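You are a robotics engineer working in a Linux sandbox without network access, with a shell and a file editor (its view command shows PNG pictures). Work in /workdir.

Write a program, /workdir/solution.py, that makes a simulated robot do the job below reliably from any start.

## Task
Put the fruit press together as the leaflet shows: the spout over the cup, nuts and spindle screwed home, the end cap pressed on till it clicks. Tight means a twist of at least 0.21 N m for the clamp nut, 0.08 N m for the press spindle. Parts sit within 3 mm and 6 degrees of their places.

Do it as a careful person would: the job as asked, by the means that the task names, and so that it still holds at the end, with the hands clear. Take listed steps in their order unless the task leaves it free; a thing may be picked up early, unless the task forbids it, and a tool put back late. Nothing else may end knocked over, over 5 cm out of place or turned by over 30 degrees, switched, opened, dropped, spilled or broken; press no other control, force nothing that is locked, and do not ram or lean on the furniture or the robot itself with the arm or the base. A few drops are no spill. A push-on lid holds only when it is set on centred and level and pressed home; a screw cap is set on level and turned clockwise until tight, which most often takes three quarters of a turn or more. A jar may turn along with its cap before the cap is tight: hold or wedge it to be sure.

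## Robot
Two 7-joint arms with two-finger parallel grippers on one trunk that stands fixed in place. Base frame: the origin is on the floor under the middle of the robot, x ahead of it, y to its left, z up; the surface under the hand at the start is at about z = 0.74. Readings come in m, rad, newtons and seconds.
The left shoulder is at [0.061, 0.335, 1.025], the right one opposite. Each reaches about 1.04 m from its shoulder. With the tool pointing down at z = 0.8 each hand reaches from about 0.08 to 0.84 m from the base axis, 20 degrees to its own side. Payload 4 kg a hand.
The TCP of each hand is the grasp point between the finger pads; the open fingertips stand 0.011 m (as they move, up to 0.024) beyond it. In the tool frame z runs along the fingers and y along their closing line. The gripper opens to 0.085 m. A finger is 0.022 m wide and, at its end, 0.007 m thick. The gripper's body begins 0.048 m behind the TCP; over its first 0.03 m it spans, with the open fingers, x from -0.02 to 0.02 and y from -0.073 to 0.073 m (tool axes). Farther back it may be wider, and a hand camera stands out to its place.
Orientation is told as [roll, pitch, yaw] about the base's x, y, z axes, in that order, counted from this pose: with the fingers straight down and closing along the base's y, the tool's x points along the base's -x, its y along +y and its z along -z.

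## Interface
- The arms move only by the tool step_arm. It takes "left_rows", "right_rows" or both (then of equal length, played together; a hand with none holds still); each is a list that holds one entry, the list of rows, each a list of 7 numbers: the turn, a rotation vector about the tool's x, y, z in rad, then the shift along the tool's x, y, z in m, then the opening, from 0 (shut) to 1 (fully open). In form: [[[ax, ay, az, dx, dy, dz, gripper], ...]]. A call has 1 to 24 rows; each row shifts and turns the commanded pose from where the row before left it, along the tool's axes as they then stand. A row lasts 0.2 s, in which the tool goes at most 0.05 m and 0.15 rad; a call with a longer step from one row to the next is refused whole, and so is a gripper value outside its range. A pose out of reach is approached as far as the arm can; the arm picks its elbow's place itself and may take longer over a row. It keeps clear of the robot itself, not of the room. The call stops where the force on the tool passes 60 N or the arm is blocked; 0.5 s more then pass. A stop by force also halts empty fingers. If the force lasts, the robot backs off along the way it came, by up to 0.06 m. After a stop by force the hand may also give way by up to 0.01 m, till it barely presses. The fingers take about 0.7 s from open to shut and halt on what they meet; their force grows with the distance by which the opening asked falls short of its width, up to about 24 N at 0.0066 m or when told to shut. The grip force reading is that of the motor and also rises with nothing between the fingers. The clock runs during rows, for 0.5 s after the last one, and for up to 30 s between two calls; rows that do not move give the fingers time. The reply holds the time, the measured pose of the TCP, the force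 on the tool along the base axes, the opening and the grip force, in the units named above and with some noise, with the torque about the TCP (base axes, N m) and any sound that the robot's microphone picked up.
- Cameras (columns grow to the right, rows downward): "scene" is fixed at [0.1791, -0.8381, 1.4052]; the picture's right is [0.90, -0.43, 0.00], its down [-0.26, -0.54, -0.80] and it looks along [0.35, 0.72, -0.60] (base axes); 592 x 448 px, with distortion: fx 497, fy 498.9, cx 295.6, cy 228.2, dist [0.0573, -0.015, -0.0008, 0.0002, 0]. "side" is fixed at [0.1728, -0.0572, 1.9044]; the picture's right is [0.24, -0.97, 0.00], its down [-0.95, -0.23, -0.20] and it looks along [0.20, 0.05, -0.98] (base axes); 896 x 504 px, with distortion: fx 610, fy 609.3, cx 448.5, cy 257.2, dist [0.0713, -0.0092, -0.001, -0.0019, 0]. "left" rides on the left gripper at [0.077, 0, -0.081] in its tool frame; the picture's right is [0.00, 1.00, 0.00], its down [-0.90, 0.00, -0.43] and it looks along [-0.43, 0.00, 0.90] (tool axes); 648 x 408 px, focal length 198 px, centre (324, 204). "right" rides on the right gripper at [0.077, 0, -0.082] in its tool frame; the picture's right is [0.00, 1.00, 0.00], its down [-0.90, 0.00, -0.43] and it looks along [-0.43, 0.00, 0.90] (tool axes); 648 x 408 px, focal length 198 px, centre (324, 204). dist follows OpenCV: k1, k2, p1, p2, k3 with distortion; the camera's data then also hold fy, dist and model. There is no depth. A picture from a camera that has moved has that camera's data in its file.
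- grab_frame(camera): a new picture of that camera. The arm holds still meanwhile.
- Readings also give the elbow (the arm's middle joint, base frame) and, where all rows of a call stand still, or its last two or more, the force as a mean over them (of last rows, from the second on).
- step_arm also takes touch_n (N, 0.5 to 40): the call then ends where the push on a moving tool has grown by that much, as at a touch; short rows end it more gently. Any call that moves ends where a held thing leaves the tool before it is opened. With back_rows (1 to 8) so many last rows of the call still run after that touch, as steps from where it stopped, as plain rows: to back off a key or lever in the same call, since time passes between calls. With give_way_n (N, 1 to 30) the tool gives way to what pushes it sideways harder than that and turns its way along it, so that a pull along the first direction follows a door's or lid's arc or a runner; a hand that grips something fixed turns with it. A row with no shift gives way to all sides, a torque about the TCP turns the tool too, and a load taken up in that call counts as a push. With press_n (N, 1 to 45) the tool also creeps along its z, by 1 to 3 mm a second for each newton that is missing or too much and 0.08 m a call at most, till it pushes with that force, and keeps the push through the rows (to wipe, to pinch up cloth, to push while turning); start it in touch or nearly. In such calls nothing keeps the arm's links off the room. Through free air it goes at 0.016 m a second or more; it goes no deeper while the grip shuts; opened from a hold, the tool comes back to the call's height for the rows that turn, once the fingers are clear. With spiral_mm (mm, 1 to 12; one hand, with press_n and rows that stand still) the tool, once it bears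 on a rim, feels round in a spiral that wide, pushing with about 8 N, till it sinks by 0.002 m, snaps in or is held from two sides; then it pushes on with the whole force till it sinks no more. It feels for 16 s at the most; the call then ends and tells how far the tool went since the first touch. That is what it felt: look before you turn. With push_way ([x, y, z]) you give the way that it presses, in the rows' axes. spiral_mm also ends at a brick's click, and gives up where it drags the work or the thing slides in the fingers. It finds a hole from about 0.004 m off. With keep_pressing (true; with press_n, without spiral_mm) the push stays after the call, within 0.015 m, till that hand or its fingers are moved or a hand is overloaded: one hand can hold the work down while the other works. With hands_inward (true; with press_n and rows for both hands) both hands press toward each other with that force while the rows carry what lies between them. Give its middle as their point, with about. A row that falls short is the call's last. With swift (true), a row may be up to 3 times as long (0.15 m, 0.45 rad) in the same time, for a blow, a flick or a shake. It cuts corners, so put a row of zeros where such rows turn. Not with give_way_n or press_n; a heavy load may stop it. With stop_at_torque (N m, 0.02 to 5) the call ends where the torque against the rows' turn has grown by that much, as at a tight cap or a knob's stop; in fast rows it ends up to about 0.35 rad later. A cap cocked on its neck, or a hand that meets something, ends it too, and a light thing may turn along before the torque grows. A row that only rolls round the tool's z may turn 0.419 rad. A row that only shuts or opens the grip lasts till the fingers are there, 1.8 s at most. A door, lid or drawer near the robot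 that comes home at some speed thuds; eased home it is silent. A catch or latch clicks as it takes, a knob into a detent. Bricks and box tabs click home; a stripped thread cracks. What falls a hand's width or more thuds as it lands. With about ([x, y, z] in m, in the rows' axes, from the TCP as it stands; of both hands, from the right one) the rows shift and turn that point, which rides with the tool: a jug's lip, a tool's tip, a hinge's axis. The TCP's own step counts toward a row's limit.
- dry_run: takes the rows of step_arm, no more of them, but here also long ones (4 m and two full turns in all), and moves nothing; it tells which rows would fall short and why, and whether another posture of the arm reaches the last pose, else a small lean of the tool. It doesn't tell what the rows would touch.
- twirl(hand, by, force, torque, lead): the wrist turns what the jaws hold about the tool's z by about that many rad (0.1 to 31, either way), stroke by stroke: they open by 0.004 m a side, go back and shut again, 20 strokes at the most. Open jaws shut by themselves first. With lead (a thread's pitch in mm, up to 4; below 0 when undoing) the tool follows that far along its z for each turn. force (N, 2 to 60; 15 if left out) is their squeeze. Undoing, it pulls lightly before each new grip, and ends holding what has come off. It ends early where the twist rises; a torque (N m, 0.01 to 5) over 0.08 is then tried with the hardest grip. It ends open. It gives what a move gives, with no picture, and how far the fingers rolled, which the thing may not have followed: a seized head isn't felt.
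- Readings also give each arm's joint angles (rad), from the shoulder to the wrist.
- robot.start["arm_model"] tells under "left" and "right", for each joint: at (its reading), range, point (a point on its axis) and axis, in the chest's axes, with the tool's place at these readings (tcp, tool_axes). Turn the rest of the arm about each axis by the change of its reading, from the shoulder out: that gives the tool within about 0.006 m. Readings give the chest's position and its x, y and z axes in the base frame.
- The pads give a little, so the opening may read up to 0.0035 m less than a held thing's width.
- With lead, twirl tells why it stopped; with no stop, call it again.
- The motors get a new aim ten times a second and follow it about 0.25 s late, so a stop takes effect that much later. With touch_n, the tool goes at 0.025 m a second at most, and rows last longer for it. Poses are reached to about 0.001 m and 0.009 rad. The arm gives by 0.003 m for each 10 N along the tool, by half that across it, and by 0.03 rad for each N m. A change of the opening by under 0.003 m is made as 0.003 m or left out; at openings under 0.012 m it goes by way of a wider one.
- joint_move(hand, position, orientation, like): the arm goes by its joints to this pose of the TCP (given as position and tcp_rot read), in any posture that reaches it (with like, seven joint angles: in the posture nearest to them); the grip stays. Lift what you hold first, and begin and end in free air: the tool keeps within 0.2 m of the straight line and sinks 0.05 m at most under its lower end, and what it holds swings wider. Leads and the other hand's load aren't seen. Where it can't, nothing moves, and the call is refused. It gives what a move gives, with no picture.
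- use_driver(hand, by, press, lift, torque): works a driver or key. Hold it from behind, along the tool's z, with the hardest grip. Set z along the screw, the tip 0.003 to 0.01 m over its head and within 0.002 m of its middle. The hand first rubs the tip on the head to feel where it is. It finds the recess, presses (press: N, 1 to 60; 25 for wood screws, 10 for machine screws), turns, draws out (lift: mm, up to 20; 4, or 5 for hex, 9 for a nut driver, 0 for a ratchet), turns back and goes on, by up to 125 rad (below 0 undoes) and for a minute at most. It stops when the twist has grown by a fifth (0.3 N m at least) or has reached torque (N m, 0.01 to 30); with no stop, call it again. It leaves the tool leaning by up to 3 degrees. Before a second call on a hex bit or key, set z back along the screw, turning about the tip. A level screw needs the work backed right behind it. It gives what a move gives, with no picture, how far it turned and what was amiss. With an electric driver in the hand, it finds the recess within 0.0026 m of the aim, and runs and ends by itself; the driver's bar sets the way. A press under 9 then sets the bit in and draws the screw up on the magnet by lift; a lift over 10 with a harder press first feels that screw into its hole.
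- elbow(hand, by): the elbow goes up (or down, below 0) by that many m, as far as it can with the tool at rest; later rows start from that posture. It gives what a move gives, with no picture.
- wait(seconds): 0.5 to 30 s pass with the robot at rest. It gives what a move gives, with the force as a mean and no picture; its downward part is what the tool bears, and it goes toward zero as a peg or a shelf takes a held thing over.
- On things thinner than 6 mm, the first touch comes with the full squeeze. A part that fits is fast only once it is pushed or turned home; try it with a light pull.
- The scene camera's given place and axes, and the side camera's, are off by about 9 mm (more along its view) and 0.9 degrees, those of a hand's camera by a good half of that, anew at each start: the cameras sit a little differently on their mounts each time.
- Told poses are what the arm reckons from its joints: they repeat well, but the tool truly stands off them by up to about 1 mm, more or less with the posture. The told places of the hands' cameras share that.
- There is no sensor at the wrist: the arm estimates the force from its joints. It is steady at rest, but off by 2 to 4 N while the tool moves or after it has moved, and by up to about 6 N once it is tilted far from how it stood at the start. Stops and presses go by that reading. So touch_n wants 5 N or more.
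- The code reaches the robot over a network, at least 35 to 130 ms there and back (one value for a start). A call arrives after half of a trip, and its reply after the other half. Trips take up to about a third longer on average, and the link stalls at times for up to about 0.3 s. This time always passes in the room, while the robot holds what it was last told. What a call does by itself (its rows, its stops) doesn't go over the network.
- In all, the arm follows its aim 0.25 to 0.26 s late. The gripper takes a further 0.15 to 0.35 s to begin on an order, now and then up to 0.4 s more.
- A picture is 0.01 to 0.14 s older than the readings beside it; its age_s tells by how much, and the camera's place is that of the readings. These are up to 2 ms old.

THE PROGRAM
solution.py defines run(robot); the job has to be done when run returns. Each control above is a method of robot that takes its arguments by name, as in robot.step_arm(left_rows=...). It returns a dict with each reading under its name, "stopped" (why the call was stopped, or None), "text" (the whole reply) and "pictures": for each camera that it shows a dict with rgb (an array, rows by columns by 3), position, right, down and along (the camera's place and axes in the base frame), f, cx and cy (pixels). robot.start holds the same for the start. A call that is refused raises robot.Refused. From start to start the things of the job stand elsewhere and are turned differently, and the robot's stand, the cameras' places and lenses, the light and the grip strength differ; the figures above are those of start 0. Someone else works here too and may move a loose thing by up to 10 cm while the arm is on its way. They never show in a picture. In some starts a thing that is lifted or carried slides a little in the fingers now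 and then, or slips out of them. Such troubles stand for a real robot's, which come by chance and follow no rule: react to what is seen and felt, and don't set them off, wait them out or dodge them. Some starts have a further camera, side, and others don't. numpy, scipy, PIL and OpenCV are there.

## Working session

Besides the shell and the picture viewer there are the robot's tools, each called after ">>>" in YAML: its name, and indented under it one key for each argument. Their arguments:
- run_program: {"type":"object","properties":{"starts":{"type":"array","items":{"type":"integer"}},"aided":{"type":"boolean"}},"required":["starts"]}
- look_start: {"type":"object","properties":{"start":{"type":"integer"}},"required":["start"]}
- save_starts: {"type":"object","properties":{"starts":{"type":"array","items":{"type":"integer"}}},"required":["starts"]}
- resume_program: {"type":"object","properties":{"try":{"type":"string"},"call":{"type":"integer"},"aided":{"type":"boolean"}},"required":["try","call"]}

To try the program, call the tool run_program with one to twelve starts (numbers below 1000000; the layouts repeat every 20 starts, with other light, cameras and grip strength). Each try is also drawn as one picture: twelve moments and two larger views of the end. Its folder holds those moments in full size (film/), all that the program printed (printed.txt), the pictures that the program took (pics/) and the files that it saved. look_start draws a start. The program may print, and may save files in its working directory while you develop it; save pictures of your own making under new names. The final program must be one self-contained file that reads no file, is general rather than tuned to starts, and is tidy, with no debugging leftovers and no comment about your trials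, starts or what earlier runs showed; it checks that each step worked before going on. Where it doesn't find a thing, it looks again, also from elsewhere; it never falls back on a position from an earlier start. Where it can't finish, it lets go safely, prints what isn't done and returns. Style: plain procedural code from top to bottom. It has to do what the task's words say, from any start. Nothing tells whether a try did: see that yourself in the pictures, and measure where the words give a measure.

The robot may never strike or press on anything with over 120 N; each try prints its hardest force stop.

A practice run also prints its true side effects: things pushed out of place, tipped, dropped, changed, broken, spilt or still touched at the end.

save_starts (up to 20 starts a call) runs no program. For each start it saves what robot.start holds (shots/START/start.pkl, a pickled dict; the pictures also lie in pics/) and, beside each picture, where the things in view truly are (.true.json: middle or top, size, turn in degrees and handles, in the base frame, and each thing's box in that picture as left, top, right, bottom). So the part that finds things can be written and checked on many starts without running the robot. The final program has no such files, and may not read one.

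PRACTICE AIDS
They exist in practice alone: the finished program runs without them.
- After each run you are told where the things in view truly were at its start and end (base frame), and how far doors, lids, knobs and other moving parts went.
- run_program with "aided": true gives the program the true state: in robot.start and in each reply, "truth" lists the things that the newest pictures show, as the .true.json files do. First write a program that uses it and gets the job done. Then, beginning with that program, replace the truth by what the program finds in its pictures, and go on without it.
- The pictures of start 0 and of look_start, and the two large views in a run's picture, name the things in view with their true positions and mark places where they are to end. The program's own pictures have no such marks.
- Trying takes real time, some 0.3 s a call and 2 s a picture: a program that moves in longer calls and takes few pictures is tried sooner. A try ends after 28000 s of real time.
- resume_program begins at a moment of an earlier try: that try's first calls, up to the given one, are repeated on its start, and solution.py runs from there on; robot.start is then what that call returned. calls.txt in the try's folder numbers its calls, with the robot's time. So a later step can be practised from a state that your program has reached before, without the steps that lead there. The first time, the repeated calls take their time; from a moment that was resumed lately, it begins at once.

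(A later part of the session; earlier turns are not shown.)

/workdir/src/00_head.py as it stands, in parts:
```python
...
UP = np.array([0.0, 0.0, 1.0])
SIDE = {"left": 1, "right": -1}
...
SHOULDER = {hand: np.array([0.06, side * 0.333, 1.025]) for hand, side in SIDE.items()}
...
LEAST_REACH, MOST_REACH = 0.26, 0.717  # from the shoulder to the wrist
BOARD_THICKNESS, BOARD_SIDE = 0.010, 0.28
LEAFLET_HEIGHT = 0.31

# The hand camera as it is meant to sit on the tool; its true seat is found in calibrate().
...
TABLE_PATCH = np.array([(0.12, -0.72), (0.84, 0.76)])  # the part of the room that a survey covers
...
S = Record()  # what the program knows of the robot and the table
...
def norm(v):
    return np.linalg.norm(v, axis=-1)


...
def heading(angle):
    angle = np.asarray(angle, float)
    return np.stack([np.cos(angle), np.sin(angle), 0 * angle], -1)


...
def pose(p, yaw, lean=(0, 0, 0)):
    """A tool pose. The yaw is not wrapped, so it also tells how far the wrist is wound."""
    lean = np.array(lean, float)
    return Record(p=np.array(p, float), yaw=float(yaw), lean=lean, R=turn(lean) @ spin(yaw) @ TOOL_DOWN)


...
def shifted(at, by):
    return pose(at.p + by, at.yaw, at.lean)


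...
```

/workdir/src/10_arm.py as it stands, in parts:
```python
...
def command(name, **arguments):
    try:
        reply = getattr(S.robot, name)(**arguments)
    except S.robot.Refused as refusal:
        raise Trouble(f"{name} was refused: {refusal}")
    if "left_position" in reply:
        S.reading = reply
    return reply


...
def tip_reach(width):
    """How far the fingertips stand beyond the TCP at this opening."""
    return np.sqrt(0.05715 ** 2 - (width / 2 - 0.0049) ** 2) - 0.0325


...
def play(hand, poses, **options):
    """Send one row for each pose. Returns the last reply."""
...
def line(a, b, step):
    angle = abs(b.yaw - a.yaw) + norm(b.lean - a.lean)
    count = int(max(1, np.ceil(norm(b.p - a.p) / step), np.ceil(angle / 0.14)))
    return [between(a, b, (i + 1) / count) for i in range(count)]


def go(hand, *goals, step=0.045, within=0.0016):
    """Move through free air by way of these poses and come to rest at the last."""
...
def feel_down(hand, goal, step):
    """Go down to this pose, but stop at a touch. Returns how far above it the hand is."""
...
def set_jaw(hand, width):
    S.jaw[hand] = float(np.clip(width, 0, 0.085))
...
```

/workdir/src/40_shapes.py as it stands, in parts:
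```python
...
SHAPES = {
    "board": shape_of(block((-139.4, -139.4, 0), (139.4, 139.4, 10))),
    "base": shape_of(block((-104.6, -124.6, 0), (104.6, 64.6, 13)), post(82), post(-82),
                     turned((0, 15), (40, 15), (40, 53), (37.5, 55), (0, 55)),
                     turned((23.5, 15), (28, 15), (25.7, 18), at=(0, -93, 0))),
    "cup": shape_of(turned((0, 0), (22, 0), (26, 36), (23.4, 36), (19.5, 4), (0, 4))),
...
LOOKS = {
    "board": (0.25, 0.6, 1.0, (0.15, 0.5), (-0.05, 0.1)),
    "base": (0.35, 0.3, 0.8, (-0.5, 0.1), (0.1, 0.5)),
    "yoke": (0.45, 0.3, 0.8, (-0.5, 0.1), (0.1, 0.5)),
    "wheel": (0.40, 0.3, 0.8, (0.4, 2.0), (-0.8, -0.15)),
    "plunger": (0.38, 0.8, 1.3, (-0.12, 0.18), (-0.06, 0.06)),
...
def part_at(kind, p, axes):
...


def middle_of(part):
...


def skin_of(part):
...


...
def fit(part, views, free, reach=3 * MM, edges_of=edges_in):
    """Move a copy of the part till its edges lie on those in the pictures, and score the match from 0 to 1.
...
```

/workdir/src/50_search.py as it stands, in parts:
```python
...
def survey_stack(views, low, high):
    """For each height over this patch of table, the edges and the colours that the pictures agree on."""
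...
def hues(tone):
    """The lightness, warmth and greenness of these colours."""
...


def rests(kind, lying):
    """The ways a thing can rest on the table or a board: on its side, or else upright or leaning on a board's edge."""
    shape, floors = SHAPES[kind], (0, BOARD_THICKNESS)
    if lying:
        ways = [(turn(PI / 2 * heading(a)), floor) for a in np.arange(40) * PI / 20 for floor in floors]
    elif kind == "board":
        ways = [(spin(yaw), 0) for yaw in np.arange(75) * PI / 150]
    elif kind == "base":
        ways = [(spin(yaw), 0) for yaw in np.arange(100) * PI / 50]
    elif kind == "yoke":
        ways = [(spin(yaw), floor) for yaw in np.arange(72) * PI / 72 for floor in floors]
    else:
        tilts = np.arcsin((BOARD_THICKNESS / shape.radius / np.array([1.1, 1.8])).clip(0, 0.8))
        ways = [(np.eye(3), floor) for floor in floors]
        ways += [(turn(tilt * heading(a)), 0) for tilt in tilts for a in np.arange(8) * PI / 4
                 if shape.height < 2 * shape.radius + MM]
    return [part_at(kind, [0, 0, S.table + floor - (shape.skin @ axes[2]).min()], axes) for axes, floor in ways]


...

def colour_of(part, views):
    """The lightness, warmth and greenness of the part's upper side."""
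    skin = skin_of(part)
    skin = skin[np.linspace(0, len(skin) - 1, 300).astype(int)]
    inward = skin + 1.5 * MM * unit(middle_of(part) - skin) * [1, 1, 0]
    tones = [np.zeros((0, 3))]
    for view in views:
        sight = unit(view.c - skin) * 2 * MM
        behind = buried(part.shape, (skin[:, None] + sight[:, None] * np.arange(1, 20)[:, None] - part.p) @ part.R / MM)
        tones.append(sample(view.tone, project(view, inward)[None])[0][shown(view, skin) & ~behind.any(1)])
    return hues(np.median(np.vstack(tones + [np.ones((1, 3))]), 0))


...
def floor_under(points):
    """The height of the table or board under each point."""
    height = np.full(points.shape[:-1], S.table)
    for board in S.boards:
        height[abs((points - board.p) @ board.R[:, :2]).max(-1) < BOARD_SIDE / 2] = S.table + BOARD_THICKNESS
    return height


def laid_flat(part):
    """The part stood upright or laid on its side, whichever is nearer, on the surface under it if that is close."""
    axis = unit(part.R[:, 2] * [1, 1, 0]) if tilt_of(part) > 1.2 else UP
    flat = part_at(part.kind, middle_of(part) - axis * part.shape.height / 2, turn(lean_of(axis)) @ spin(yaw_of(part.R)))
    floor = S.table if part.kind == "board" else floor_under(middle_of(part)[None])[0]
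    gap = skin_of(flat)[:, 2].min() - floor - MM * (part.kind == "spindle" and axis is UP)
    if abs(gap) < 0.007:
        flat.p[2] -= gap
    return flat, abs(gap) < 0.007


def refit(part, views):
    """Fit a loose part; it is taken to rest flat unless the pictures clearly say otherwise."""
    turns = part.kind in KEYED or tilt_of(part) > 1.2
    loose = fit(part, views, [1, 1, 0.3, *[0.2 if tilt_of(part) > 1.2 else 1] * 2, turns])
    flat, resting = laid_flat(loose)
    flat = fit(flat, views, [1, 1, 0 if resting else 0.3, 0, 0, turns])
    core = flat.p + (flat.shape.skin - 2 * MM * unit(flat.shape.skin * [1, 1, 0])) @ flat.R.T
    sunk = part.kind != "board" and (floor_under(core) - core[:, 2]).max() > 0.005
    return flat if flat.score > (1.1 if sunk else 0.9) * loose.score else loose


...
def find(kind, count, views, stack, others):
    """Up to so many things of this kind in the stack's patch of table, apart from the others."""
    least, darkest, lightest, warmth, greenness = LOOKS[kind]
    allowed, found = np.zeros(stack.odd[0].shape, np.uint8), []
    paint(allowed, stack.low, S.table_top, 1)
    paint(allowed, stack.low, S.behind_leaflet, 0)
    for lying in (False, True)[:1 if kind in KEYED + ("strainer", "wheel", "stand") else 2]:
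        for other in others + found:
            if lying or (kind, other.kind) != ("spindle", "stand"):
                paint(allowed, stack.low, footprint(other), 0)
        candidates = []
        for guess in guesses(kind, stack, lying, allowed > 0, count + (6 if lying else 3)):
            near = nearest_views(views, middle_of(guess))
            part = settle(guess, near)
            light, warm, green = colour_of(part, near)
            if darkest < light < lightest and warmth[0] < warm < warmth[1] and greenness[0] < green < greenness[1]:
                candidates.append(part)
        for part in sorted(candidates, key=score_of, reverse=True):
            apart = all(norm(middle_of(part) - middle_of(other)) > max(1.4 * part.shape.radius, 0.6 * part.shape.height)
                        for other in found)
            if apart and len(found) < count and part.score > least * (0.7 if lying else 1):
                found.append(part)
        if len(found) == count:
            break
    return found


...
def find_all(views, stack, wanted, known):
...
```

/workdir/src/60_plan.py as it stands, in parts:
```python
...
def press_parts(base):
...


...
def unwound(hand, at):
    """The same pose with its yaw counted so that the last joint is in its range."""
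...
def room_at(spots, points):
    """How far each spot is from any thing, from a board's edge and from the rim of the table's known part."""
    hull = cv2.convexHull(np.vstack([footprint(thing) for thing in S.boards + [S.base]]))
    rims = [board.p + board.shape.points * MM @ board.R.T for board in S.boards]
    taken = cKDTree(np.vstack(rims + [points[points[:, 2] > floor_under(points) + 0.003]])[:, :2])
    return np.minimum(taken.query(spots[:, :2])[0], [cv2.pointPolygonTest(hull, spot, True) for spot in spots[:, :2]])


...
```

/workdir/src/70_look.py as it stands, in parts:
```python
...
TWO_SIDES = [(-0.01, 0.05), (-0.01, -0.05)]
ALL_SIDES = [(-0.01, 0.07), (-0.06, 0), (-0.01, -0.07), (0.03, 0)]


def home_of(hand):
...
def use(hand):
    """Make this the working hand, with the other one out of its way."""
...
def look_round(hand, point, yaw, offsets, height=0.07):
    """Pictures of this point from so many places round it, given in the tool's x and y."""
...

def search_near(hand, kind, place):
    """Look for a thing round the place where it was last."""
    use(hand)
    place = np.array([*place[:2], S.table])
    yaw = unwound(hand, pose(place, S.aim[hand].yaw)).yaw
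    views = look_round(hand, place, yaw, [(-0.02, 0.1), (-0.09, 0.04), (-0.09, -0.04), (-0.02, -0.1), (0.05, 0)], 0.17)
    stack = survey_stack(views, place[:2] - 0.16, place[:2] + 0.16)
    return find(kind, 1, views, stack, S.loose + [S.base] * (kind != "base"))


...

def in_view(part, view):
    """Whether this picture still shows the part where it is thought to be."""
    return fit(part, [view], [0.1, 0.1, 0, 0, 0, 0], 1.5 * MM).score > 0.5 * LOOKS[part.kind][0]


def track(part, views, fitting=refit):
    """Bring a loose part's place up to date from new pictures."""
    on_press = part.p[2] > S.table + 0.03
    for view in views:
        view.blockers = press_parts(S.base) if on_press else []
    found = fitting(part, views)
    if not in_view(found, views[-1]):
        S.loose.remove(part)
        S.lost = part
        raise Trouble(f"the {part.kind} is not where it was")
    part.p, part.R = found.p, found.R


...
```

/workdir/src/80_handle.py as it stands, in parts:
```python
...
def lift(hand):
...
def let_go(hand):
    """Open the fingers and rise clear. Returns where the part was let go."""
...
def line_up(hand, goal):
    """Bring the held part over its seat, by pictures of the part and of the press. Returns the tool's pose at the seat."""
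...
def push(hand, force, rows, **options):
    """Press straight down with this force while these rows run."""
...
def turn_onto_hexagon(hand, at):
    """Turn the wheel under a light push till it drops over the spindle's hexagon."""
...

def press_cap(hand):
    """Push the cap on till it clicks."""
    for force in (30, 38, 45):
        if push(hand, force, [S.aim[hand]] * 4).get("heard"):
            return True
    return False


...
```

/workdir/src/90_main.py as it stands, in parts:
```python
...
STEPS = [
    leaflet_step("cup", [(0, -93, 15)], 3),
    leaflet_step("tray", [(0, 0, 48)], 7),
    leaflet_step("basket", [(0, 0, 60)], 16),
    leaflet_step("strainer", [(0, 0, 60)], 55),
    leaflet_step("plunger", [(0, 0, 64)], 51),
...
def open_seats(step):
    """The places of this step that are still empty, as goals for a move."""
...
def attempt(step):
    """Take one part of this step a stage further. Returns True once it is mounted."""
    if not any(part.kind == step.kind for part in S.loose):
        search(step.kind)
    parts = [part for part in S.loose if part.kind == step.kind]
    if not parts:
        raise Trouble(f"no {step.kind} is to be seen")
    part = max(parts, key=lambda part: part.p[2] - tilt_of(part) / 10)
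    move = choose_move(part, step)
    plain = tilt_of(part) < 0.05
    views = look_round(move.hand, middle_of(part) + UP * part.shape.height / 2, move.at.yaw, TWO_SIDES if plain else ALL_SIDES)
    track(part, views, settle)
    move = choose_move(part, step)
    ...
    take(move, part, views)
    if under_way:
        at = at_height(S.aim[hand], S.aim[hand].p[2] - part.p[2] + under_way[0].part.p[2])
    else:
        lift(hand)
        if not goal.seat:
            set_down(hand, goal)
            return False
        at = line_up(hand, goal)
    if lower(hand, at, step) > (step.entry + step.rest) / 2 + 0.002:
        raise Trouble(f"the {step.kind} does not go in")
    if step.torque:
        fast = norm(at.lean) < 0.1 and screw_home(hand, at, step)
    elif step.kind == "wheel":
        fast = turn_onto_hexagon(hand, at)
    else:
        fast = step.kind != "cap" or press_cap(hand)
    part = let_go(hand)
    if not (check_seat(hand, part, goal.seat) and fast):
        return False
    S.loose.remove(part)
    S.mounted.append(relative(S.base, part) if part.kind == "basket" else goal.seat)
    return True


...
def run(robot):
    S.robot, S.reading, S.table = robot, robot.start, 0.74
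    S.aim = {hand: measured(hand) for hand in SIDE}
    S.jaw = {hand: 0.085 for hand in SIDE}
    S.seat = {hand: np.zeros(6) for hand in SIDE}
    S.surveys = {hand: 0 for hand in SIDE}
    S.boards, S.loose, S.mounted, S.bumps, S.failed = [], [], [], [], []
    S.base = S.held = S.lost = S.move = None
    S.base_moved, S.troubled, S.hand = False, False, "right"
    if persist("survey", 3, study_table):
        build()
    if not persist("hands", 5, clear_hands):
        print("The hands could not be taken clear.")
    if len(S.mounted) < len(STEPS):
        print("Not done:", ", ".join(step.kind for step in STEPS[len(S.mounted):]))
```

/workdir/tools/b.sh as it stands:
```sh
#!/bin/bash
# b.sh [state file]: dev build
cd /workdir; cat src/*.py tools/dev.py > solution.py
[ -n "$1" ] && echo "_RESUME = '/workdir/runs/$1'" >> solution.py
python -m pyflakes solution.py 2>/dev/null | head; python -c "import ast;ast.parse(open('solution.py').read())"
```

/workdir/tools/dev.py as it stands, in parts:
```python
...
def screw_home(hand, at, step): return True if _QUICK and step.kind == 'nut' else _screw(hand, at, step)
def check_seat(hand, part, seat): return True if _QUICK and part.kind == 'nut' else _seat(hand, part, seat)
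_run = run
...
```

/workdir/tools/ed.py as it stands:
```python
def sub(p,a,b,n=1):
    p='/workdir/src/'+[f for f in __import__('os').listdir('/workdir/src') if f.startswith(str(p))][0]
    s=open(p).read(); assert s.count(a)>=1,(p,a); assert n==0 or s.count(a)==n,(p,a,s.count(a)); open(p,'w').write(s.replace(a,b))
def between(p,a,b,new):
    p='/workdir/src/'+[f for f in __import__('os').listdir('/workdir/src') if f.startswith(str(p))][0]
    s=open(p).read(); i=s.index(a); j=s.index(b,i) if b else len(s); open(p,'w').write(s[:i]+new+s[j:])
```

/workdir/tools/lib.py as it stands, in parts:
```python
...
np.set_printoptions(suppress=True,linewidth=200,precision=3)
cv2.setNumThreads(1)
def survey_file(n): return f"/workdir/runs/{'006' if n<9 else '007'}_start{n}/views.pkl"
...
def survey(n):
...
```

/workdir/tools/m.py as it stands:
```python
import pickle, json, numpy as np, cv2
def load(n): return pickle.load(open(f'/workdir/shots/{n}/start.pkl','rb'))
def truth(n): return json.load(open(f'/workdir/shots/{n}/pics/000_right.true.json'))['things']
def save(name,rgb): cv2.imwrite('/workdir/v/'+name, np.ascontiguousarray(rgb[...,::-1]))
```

```bash
cd /workdir && export OMP_NUM_THREADS=1 OPENBLAS_NUM_THREADS=1 && cat > /tmp/e.py <<'E'
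exec(open('/workdir/tools/ed.py').read())
between(80,"def press_cap(","def check_seat",'''def press_cap(hand, cap):
    """Push the cap down with the shut fingertips till it clicks. Returns whether it did."""
    top = pose(cap.p + UP * (cap.shape.height + tip_reach(0)), S.aim[hand].yaw)
    set_jaw(hand, 0)
    go(hand, shifted(top, 0.01 * UP), step=0.01, within=0.0008)
    feel_down(hand, shifted(top, -0.006 * UP), 0.002)
    for force in (20, 32, 45):
        if not S.clicked:
            push(hand, force, [S.aim[hand]] * 6)
    if not S.clicked:
        play(hand, line(S.aim[hand], shifted(S.aim[hand], -0.003 * UP), 0.0005))
    lift(hand)
    set_jaw(hand, 0.03)
    return S.clicked


''')
sub(10,'''        S.reading = reply
''','''        S.reading = reply
    S.clicked |= "snap" in str(reply.get("heard"))
''')
sub(90,'''        at = line_up(hand, goal)
''','''        at = line_up(hand, goal)
        S.clicked = False
''')
sub(90,'''    elif step.kind == "wheel":
        fast = turn_onto_hexagon(hand, at)
    else:
        fast = step.kind != "cap" or press_cap(hand)
    part = let_go(hand)
''','''    else:
        fast = step.kind != "wheel" or turn_onto_hexagon(hand, at)
    part = let_go(hand)
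    if step.kind == "cap":
        fast = press_cap(hand, part)
''')
sub(90,'S.base_moved, S.troubled, S.hand = False, False, "right"','S.base_moved = S.troubled = S.clicked = False\n    S.hand = "right"')
sub(0,"BOARD_THICKNESS, BOARD_SIDE = 0.010, 0.28\n","BOARD_THICKNESS, BOARD_SIDE = 0.010, 0.28\nPLATE_THICKNESS, PLATE_MIDDLE, PLATE_SIDES = 0.015, np.array([0, -0.03]), np.array([0.21, 0.19])  # of the press base\n")
sub(50,'''    """The height of the table or board under each point."""''','''    """The height of the table, a board or the press's plate under each point."""''')
sub(50,'''S.table + BOARD_THICKNESS
    return height''','''S.table + BOARD_THICKNESS
    if S.base:
        on_plate = np.all(abs((points - S.base.p) @ S.base.R[:, :2] - PLATE_MIDDLE) < PLATE_SIDES / 2, -1)
        height[on_plate] = S.table + PLATE_THICKNESS
    return height''')
sub(50,'floor = S.table if part.kind == "board" else','floor = S.table if part.kind in ("board", "base") else')
sub(50,'sunk = part.kind != "board" and','sunk = part.kind not in ("board", "base") and')
sub(50,"shape, floors = SHAPES[kind], (0, BOARD_THICKNESS)","shape, floors = SHAPES[kind], (0, BOARD_THICKNESS) + (PLATE_THICKNESS,) * bool(S.lost)")
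sub(60,"np.vstack(rims + [points[","np.vstack(rims + [skin_of(S.base), points[")
between(70,"def search_near(","def in_view",'''def search_near(hand, kind, place, seats=()):
    """Look for a thing round the place where it was last: on the table, in one of these seats, on the press's plate."""
    use(hand)
    place = np.array([*place[:2], S.table])
    yaw = unwound(hand, pose(place, S.aim[hand].yaw)).yaw
    views = look_round(hand, place, yaw, AROUND, 0.17)
    stack = survey_stack(views, place[:2] - 0.18, place[:2] + 0.18)
    if kind == "base":
        return find(kind, 1, views, stack, S.loose)
    for view in views:
        view.blockers = press_parts(S.base)
    seated = [fit(goal.part, views, [0.3, 0.3, 1, 0.3, 0.3, 0]) for goal in seats]
    return (find(kind, 1, views, stack, S.loose + [S.base])
            or [part for part in seated if part.score > LOOKS[kind][0] and right_colour(part, views)][:1]
            or find(kind, 1, views, stack, S.loose + press_parts(S.base)[1:]))


def search(kind, seats):
    """Look for a part that is not where it was: near there, then over the whole table."""
    if S.lost and S.lost.kind == kind:
        place = middle_of(S.lost)
        S.loose += search_near(min(SIDE, key=lambda hand: norm(place - SHOULDER[hand])), kind, place, seats)
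    if not any(part.kind == kind for part in S.loose):
        views = survey("left") + survey("right")
        wanted = ["stand"] + [step.kind for step in STEPS[len(S.mounted):]]
        S.loose = find_all(views, survey_stack(views, *TABLE_PATCH), wanted, [S.base])
        # If it is still missing, the next close look is at the press.
        S.lost = part_at(kind, S.base.p + 0.05 * heading(2.4 * S.surveys["left"]), np.eye(3))


''')
sub(70,"ALL_SIDES = [(-0.01, 0.07), (-0.06, 0), (-0.01, -0.07), (0.03, 0)]\n","ALL_SIDES = [(-0.01, 0.07), (-0.06, 0), (-0.01, -0.07), (0.03, 0)]\nAROUND = [(-0.02, 0.1), (-0.09, 0.04), (-0.09, -0.04), (-0.02, -0.1), (0.05, 0)]\n")
sub(70,"on_press = part.p[2] > S.table + 0.03\n","by_press = norm((part.p - S.base.p)[:2]) < 0.16\n"); sub(70,"if on_press else","if by_press else")
sub(90,"        search(step.kind)\n","        search(step.kind, open_seats(step))\n")
sub(50,'''def colour_of(part, views):
    """The lightness, warmth and greenness of the part's upper side."""''','''def right_colour(part, views):
    """Whether the part's upper side has the lightness, warmth and greenness of its kind."""''')
sub(50,"    return hues(np.median(np.vstack(tones + [np.ones((1, 3))]), 0))\n",'''    light, warm, green = hues(np.median(np.vstack(tones + [np.ones((1, 3))]), 0))
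    _, darkest, lightest, warmth, greenness = LOOKS[part.kind]
    return darkest < light < lightest and warmth[0] < warm < warmth[1] and greenness[0] < green < greenness[1]
''')
between(50,"            light, warm, green = colour_of","                candidates.append","            if right_colour(part, near):\n")
sub(50,"    least, darkest, lightest, warmth, greenness = LOOKS[kind]\n","")
sub(50,"part.score > least * (0.7","part.score > LOOKS[kind][0] * (0.7")
E
python /tmp/e.py; sed -i 's/^cv2.setNumThreads(1)/cv2.setNumThreads(1); S.base=S.lost=None/' tools/lib.py; tools/b.sh; grep -n "S.lost" src/*.py; grep -n "901.1\|900\.[0-9] s" runs/019_start0/calls.txt; ls runs/019_start0/state_9*
```

```text
src/50_search.py:43:    shape, floors = SHAPES[kind], (0, BOARD_THICKNESS) + (PLATE_THICKNESS,) * bool(S.lost)
src/70_look.py:115:    if S.lost and S.lost.kind == kind:
src/70_look.py:116:        place = middle_of(S.lost)
src/70_look.py:123:        S.lost = part_at(kind, S.base.p + 0.05 * heading(2.4 * S.surveys["left"]), np.eye(3))
src/70_look.py:139:        S.lost = part
src/80_handle.py:45:        S.lost, S.held = carried(measured(hand), S.held), None
src/80_handle.py:46:        raise Trouble(f"the {S.lost.kind} has slipped out of the fingers")
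src/80_handle.py:161:        S.lost = part
src/90_main.py:64:    S.lost = part
src/90_main.py:164:    S.base = S.held = S.lost = S.move = None
568:568 901.1 s step_arm
569:569 901.1 s grab_frame
901:901 1388.8 s grab_frame
runs/019_start0/state_901.1.pkl
runs/019_start0/state_942.8.pkl
runs/019_start0/state_991.0.pkl
```

```bash
cd /workdir && wc -l src/*.py && cat tools/b.sh && cat tools/dev.py && ls runs | tail -20
```

```text
  115 src/00_head.py
   93 src/10_arm.py
  104 src/20_pictures.py
   81 src/30_calibrate.py
  223 src/40_shapes.py
  271 src/50_search.py
  274 src/60_plan.py
  184 src/70_look.py
  166 src/80_handle.py
  172 src/90_main.py
 1683 total
#!/bin/bash
# b.sh [state file]: dev build
cd /workdir; cat src/*.py tools/dev.py > solution.py
[ -n "$1" ] && echo "_RESUME = '/workdir/runs/$1'" >> solution.py
python -m pyflakes solution.py 2>/dev/null | head; python -c "import ast;ast.parse(open('solution.py').read())"


# ---- development hooks
import pickle as _pk, time as _tm, traceback as _tb
np.set_printoptions(suppress=True, precision=1, linewidth=200)
_views, _file, _truth, _t0 = [], open('log.txt', 'w'), [], _tm.time()
_NAMES = {'press base':'base','juice cup':'cup','juice tray':'tray','press basket':'basket','strainer disc':'strainer','plunger':'plunger','yoke bar':'yoke','hand wheel':'wheel','spacer sleeve':'sleeve','thick washer':'washer','press spindle':'spindle','end cap':'cap','clamp nut':'nut'}
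def _say(*a): print(f"[{S.reading['t']:.0f}|{len(_views) - 1}]", *a, file=_file, flush=True)
_print = print
def print(*a, **k):
    _print(*a, **k) if k or not a[0].endswith('in place') else None
    if not k: _say('##', *a)
def _plain(x):
    if isinstance(x, Record): return {'__rec': {k: _plain(v) for k, v in vars(x).items() if k not in ('shape', 'robot', 'reading', 'move', 'hold_view')}}
    if isinstance(x, dict): return {k: _plain(v) for k, v in x.items()}
    if isinstance(x, (list, tuple)): return type(x)(_plain(v) for v in x)
    return x.copy() if isinstance(x, np.ndarray) else x
def _rich(x):
    if isinstance(x, dict) and '__rec' in x:
        r = Record(**{k: _rich(v) for k, v in x['__rec'].items()})
        if hasattr(r, 'kind') and hasattr(r, 'R'): r.shape = SHAPES[r.kind]
        return r
    if isinstance(x, dict): return {k: _rich(v) for k, v in x.items()}
    if isinstance(x, (list, tuple)): return type(x)(_rich(v) for v in x)
    return x
def _vs(part):
    c = [t for t in _truth if _NAMES.get(t['name']) == part.kind]
    s = f"{part.kind}@{part.p * 1e3} tilt {np.degrees(tilt_of(part)):.0f} s{part.score:.2f}"
    if not c: return s
    mid = lambda t: np.array(t['centre']) + spin(np.radians(t['yaw'])) @ [0, {'base': 0.03, 'tray': 0.014}.get(part.kind, 0), 0]
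    t = min(c, key=lambda t: norm(mid(t) - middle_of(part)))
    return s + f" err{(middle_of(part) - mid(t)) * 1e3} T{t['tilt']}" + (f" dyaw{np.degrees(wrap(yaw_of(part.R) - np.radians(t['yaw']), PI)):.1f}" if part.kind in KEYED else '')
def _wrap(name, after=None, before=None):
    f = globals()[name]
    def g(*a, **k):
        if before: before(*a, **k)
        r = f(*a, **k)
        if after: after(r, *a, **k)
        return r
    globals()[name] = g
def _cmd(r, name, **a):
    if name == 'grab_frame':
        _truth[:] = r.get('truth', []); h = a['camera']; pic = dict(r['pictures'][h]); pic['rgb'] = cv2.imencode('.png', pic['rgb'])[1]
        _views.append(dict(hand=h, picture=pic, position=S.reading[h + '_position'], width=jaw_width(h), t=S.reading['t'], truth=list(_truth), tag=[f.name for f in _tb.extract_stack() if f.name in ('survey', 'take', 'check_seat', 'line_up', 'set_down', 'search_near', 'recover', 'attempt', 'screw_home')][-1:],
                           state=_plain({k: getattr(S, k) for k in ('base', 'mounted', 'held', 'loose', 'boards', 'seat')})))
    elif name == 'twirl' or 'press_n' in a or r.get('heard') or (r['stopped'] and 'as much as was asked' not in r['stopped']):
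        h = a.get('hand') or ('left' if 'left_rows' in a else 'right')
        extra = [l[:230] for l in r['text'].split('\n') if not l.startswith(('left_', 'right_', 'chest', 't:')) and 'joints allow' not in l]
        _say('  ', name, {k: v for k, v in a.items() if k in ('press_n', 'spiral_mm', 'by')}, np.array(r[h + '_position']) * 1e3, 'F', r[h + '_ft_force'], 'Tz', r[h + '_torque'][2], 'w', r[h + '_gripper_width'], extra)
_wrap('command', _cmd)
def _move(m, part, step):
    g = m.grip; _say('plan', _vs(part), m.hand, 'seat' if m.goal.seat else f'RELAY {m.goal.at.p * 1e3}', f"c{m.cost:.1f} lean{np.degrees(norm(m.at.lean)):.0f}/{np.degrees(norm(m.goal.at.lean)):.0f} yaw{np.degrees(m.at.yaw):.0f}/{np.degrees(m.goal.at.yaw):.0f} st{g.number},{np.degrees(g.pitch):.0f},{g.style[3]*1e3:.0f},{g.style[4]*1e3:.0f} o{(m.opening-g.width)*1e3:.0f}")
_wrap('choose_move', _move)
_wrap('track', lambda r, part, views, *a: _say('  track', _vs(part), f'last {fit(part, views[-1:], [0.1, 0.1, 0, 0, 0, 0], 1.5 * MM).score:.2f}'))
_wrap('track_press', lambda r, views: _say('  press', _vs(S.base)))
_wrap('track_held', lambda view, hand: _say('  held', _vs(carried(view, S.held)), 'off', (S.held.p - S.grip.held.p) * 1e3, f'w{view.width * 1e3:.1f}'))
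_wrap('has_slid', lambda r, *a: r and _say('  SLID'))
_wrap('feel_down', lambda r, hand, goal, step: _say(f'  feel left {r * 1e3:.1f}', 'xy', (measured(hand).p - goal.p)[:2] * 1e3, 'F', S.reading[hand + '_ft_force'], 'stop' if S.reading['stopped'] else ''))
_wrap('check_seat', lambda r, hand, part, seat: _say('  seat', r, _vs(part), 'miss', (part.p - carried(S.base, seat).p) * 1e3))
_wrap('find', lambda r, kind, *a: _say('  find', kind, [_vs(p) for p in r]) if S.base else None)
def _state(step):
    _pk.dump(_plain(S), open(f"state_{S.reading['t']:.1f}.pkl", 'wb')); _say(f"== attempt {step.kind} t={S.reading['t']:.2f} real {_tm.time() - _t0:.0f}")
_wrap('attempt', None, _state)
_screw, _seat = screw_home, check_seat
def screw_home(hand, at, step): return True if _QUICK and step.kind == 'nut' else _screw(hand, at, step)
def check_seat(hand, part, seat): return True if _QUICK and part.kind == 'nut' else _seat(hand, part, seat)
_run = run
def run(robot):
    try:
        if _RESUME:
            vars(S).update(vars(_rich(_pk.load(open(_RESUME, 'rb'))))); S.robot, S.reading, S.move = robot, robot.start, None
            build(); persist("hands", 5, clear_hands)
        else:
            _run(robot)
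    except Exception:
        _say(_tb.format_exc()); _print(_tb.format_exc()[-600:])
    _say('end'); _pk.dump(_views, open('views.pkl', 'wb'))
_RESUME = None
_QUICK = True
007_start18
007_start19
007_start9
008_start1
009_start1
010_start1
011_start1
012_start1
013_start1
014_start1
014_start8
015_start1
016_start1
017_start1
018_start1
018_start8
019_start0
019_start3
019_start5
019_start6
```

```bash
cd /workdir && cat src/00_head.py src/10_arm.py
```

```text
"""Put the fruit press together as the leaflet shows.

Both hand cameras are calibrated from a survey of the table. Every part is found by fitting a
small edge model to several pictures, is looked at again just before it is taken, is checked in
the hand, is set down by touch and is checked in its place before the next step begins.
Lengths are in metres, except in the part models, which are written in millimetres.
"""
import itertools

import cv2
import numpy as np
from scipy.optimize import least_squares
from scipy.spatial import cKDTree
from scipy.spatial.transform import Rotation

PI = np.pi
MM = 0.001
UP = np.array([0.0, 0.0, 1.0])
SIDE = {"left": 1, "right": -1}
TOOL_DOWN = np.diag([-1.0, 1.0, -1.0])
SHOULDER = {hand: np.array([0.06, side * 0.333, 1.025]) for hand, side in SIDE.items()}
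UPPER_ARM, FOREARM, WRIST_TO_TCP = 0.421, 0.314, 0.309
LEAST_REACH, MOST_REACH = 0.26, 0.717  # from the shoulder to the wrist
BOARD_THICKNESS, BOARD_SIDE = 0.010, 0.28
PLATE_THICKNESS, PLATE_MIDDLE, PLATE_SIDES = 0.015, np.array([0, -0.03]), np.array([0.21, 0.19])  # of the press base
LEAFLET_HEIGHT = 0.31

# The hand camera as it is meant to sit on the tool; its true seat is found in calibrate().
CAMERA_PLACE = np.array([0.077, 0.0, -0.082])
CAMERA_AXES = np.array([[0, -0.90245, -0.4308], [1, 0, 0], [0, -0.4308, 0.90245]])

PLAN_SIZE, PLAN_FOCUS = 660, 260  # pixels of a picture redrawn as seen from straight above

TABLE_PATCH = np.array([(0.12, -0.72), (0.84, 0.76)])  # the part of the room that a survey covers
CELL, LAYER, LAYERS = 1.5 * MM, 2.5 * MM, 34  # the grid on which the table is searched


class Record:
    """A plain bundle of named values."""

    def __init__(self, **values):
        self.__dict__.update(values)


class Trouble(Exception):
    """A step did not work out; the caller may look again and retry."""


S = Record()  # what the program knows of the robot and the table


# ---------------------------------------------------------------- geometry

def turn(vector):
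    return Rotation.from_rotvec(vector).as_matrix()


def spin(angle):
    return turn([0, 0, angle])


def norm(v):
    return np.linalg.norm(v, axis=-1)


def unit(v):
    return v / (norm(v)[..., None] + 1e-12)


def wrap(angle, period=2 * PI):
    return (angle + period / 2) % period - period / 2


def heading(angle):
    angle = np.asarray(angle, float)
    return np.stack([np.cos(angle), np.sin(angle), 0 * angle], -1)


def lean_of(axis):
    """The level rotation vector that tips the vertical onto this axis."""
    hinge = np.cross(UP, axis)
    if norm(hinge) < 1e-9:
        return np.array([0.0 if axis[2] > 0 else PI, 0.0, 0.0])
    return unit(hinge) * np.arctan2(norm(hinge), axis[2])


def yaw_of(axes):
    """The turn about the vertical that is left once the lean of the z axis is taken out."""
    level = turn(-lean_of(axes[:, 2])) @ axes
    return np.arctan2(level[1, 0], level[0, 0])


def pose(p, yaw, lean=(0, 0, 0)):
    """A tool pose. The yaw is not wrapped, so it also tells how far the wrist is wound."""
    lean = np.array(lean, float)
    return Record(p=np.array(p, float), yaw=float(yaw), lean=lean, R=turn(lean) @ spin(yaw) @ TOOL_DOWN)


def pose_from(p, axes, near_yaw):
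    upright = axes @ TOOL_DOWN
    return pose(p, near_yaw + wrap(yaw_of(upright) - near_yaw), lean_of(upright[:, 2]))


def shifted(at, by):
    return pose(at.p + by, at.yaw, at.lean)


def at_height(at, height):
    return pose([*at.p[:2], height], at.yaw, at.lean)


def between(a, b, share):
    return pose(a.p + share * (b.p - a.p), a.yaw + share * (b.yaw - a.yaw), a.lean + share * (b.lean - a.lean))


# ---------------------------------------------------------------- moving the arms

def command(name, **arguments):
    try:
        reply = getattr(S.robot, name)(**arguments)
    except S.robot.Refused as refusal:
        raise Trouble(f"{name} was refused: {refusal}")
    if "left_position" in reply:
        S.reading = reply
    S.clicked |= "snap" in str(reply.get("heard"))
    return reply


def measured(hand):
    axes = Rotation.from_euler("xyz", S.reading[hand + "_tcp_rot"]).as_matrix() @ TOOL_DOWN
    wound = SIDE[hand] * (2.4 - S.reading[hand + "_joint angles"][6])
    return pose_from(S.reading[hand + "_position"], axes, wound)


def jaw_width(hand):
    return S.reading[hand + "_gripper_width"]


def tip_reach(width):
    """How far the fingertips stand beyond the TCP at this opening."""
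    return np.sqrt(0.05715 ** 2 - (width / 2 - 0.0049) ** 2) - 0.0325


def row(hand, a, b):
    rotation = Rotation.from_matrix(a.R.T @ b.R).as_rotvec()
    return [float(x) for x in (*rotation, *(a.R.T @ (b.p - a.p)), S.jaw[hand] / 0.085)]


def play(hand, poses, **options):
    """Send one row for each pose. Returns the last reply."""
    for first in range(0, len(poses), 24):
        chunk = [S.aim[hand]] + poses[first:first + 24]
        rows = [row(hand, a, b) for a, b in zip(chunk, chunk[1:])]
        reply = command("step_arm", **{hand + "_rows": [rows]}, **options)
        now, goal = measured(hand), chunk[-1]
        astray = norm(now.p - goal.p) > 0.008 or norm(now.R - goal.R).max() > 0.04
        S.aim[hand] = now if reply["stopped"] or astray or "press_n" in options else goal
        if reply["stopped"] or astray:
            break
    return reply


def line(a, b, step):
    angle = abs(b.yaw - a.yaw) + norm(b.lean - a.lean)
    count = int(max(1, np.ceil(norm(b.p - a.p) / step), np.ceil(angle / 0.14)))
    return [between(a, b, (i + 1) / count) for i in range(count)]


def go(hand, *goals, step=0.045, within=0.0016):
    """Move through free air by way of these poses and come to rest at the last."""
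    for most in (0.04, 0.012, 0.006):
        corners = [S.aim[hand], *goals]
        poses = [q for a, b in zip(corners, corners[1:]) for q in line(a, b, step)]
        reply = play(hand, poses + poses[-1:])
        now, goals = measured(hand), goals[-1:]
        miss = max(norm(now.p - goals[0].p), 0.06 * norm(now.R - goals[0].R).max() - 0.0005)
        if reply["stopped"] or (miss > within and norm(reply[hand + "_ft_force"]) > 14):
            raise Trouble(f"the {hand} hand has met something ({reply['stopped'] or 'it feels a push'})")
        if miss > most:
            raise Trouble(f"the {hand} arm fell short of its goal")
        if miss < within:
            return
        S.aim[hand] = now


def feel_down(hand, goal, step):
    """Go down to this pose, but stop at a touch. Returns how far above it the hand is."""
    for attempt in range(3):
        before = measured(hand).p[2]
        reply = play(hand, line(S.aim[hand], goal, step), touch_n=6)
        height = measured(hand).p[2]
        if not reply["stopped"] or height < goal.p[2] + 0.005 or (attempt and height > before - 0.002):
            break
        go(hand, shifted(S.aim[hand], 0.001 * UP), within=0.004)
    return height - goal.p[2]


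def in_reach(hand, *goals):
    """Whether the arm can go by way of these poses from where it is."""
    corners = [S.aim[hand], *goals]
    poses = corners[:1] + [between(a, b, (i + 1) / 6) for a, b in zip(corners, corners[1:]) for i in range(6)]
    rows = [row(hand, a, b) for a, b in zip(poses, poses[1:])]
    return "every row is in reach" in S.robot.dry_run(**{hand + "_rows": [rows]})["text"].lower()


def set_jaw(hand, width):
    S.jaw[hand] = float(np.clip(width, 0, 0.085))
    return play(hand, [S.aim[hand]] * 3)
```

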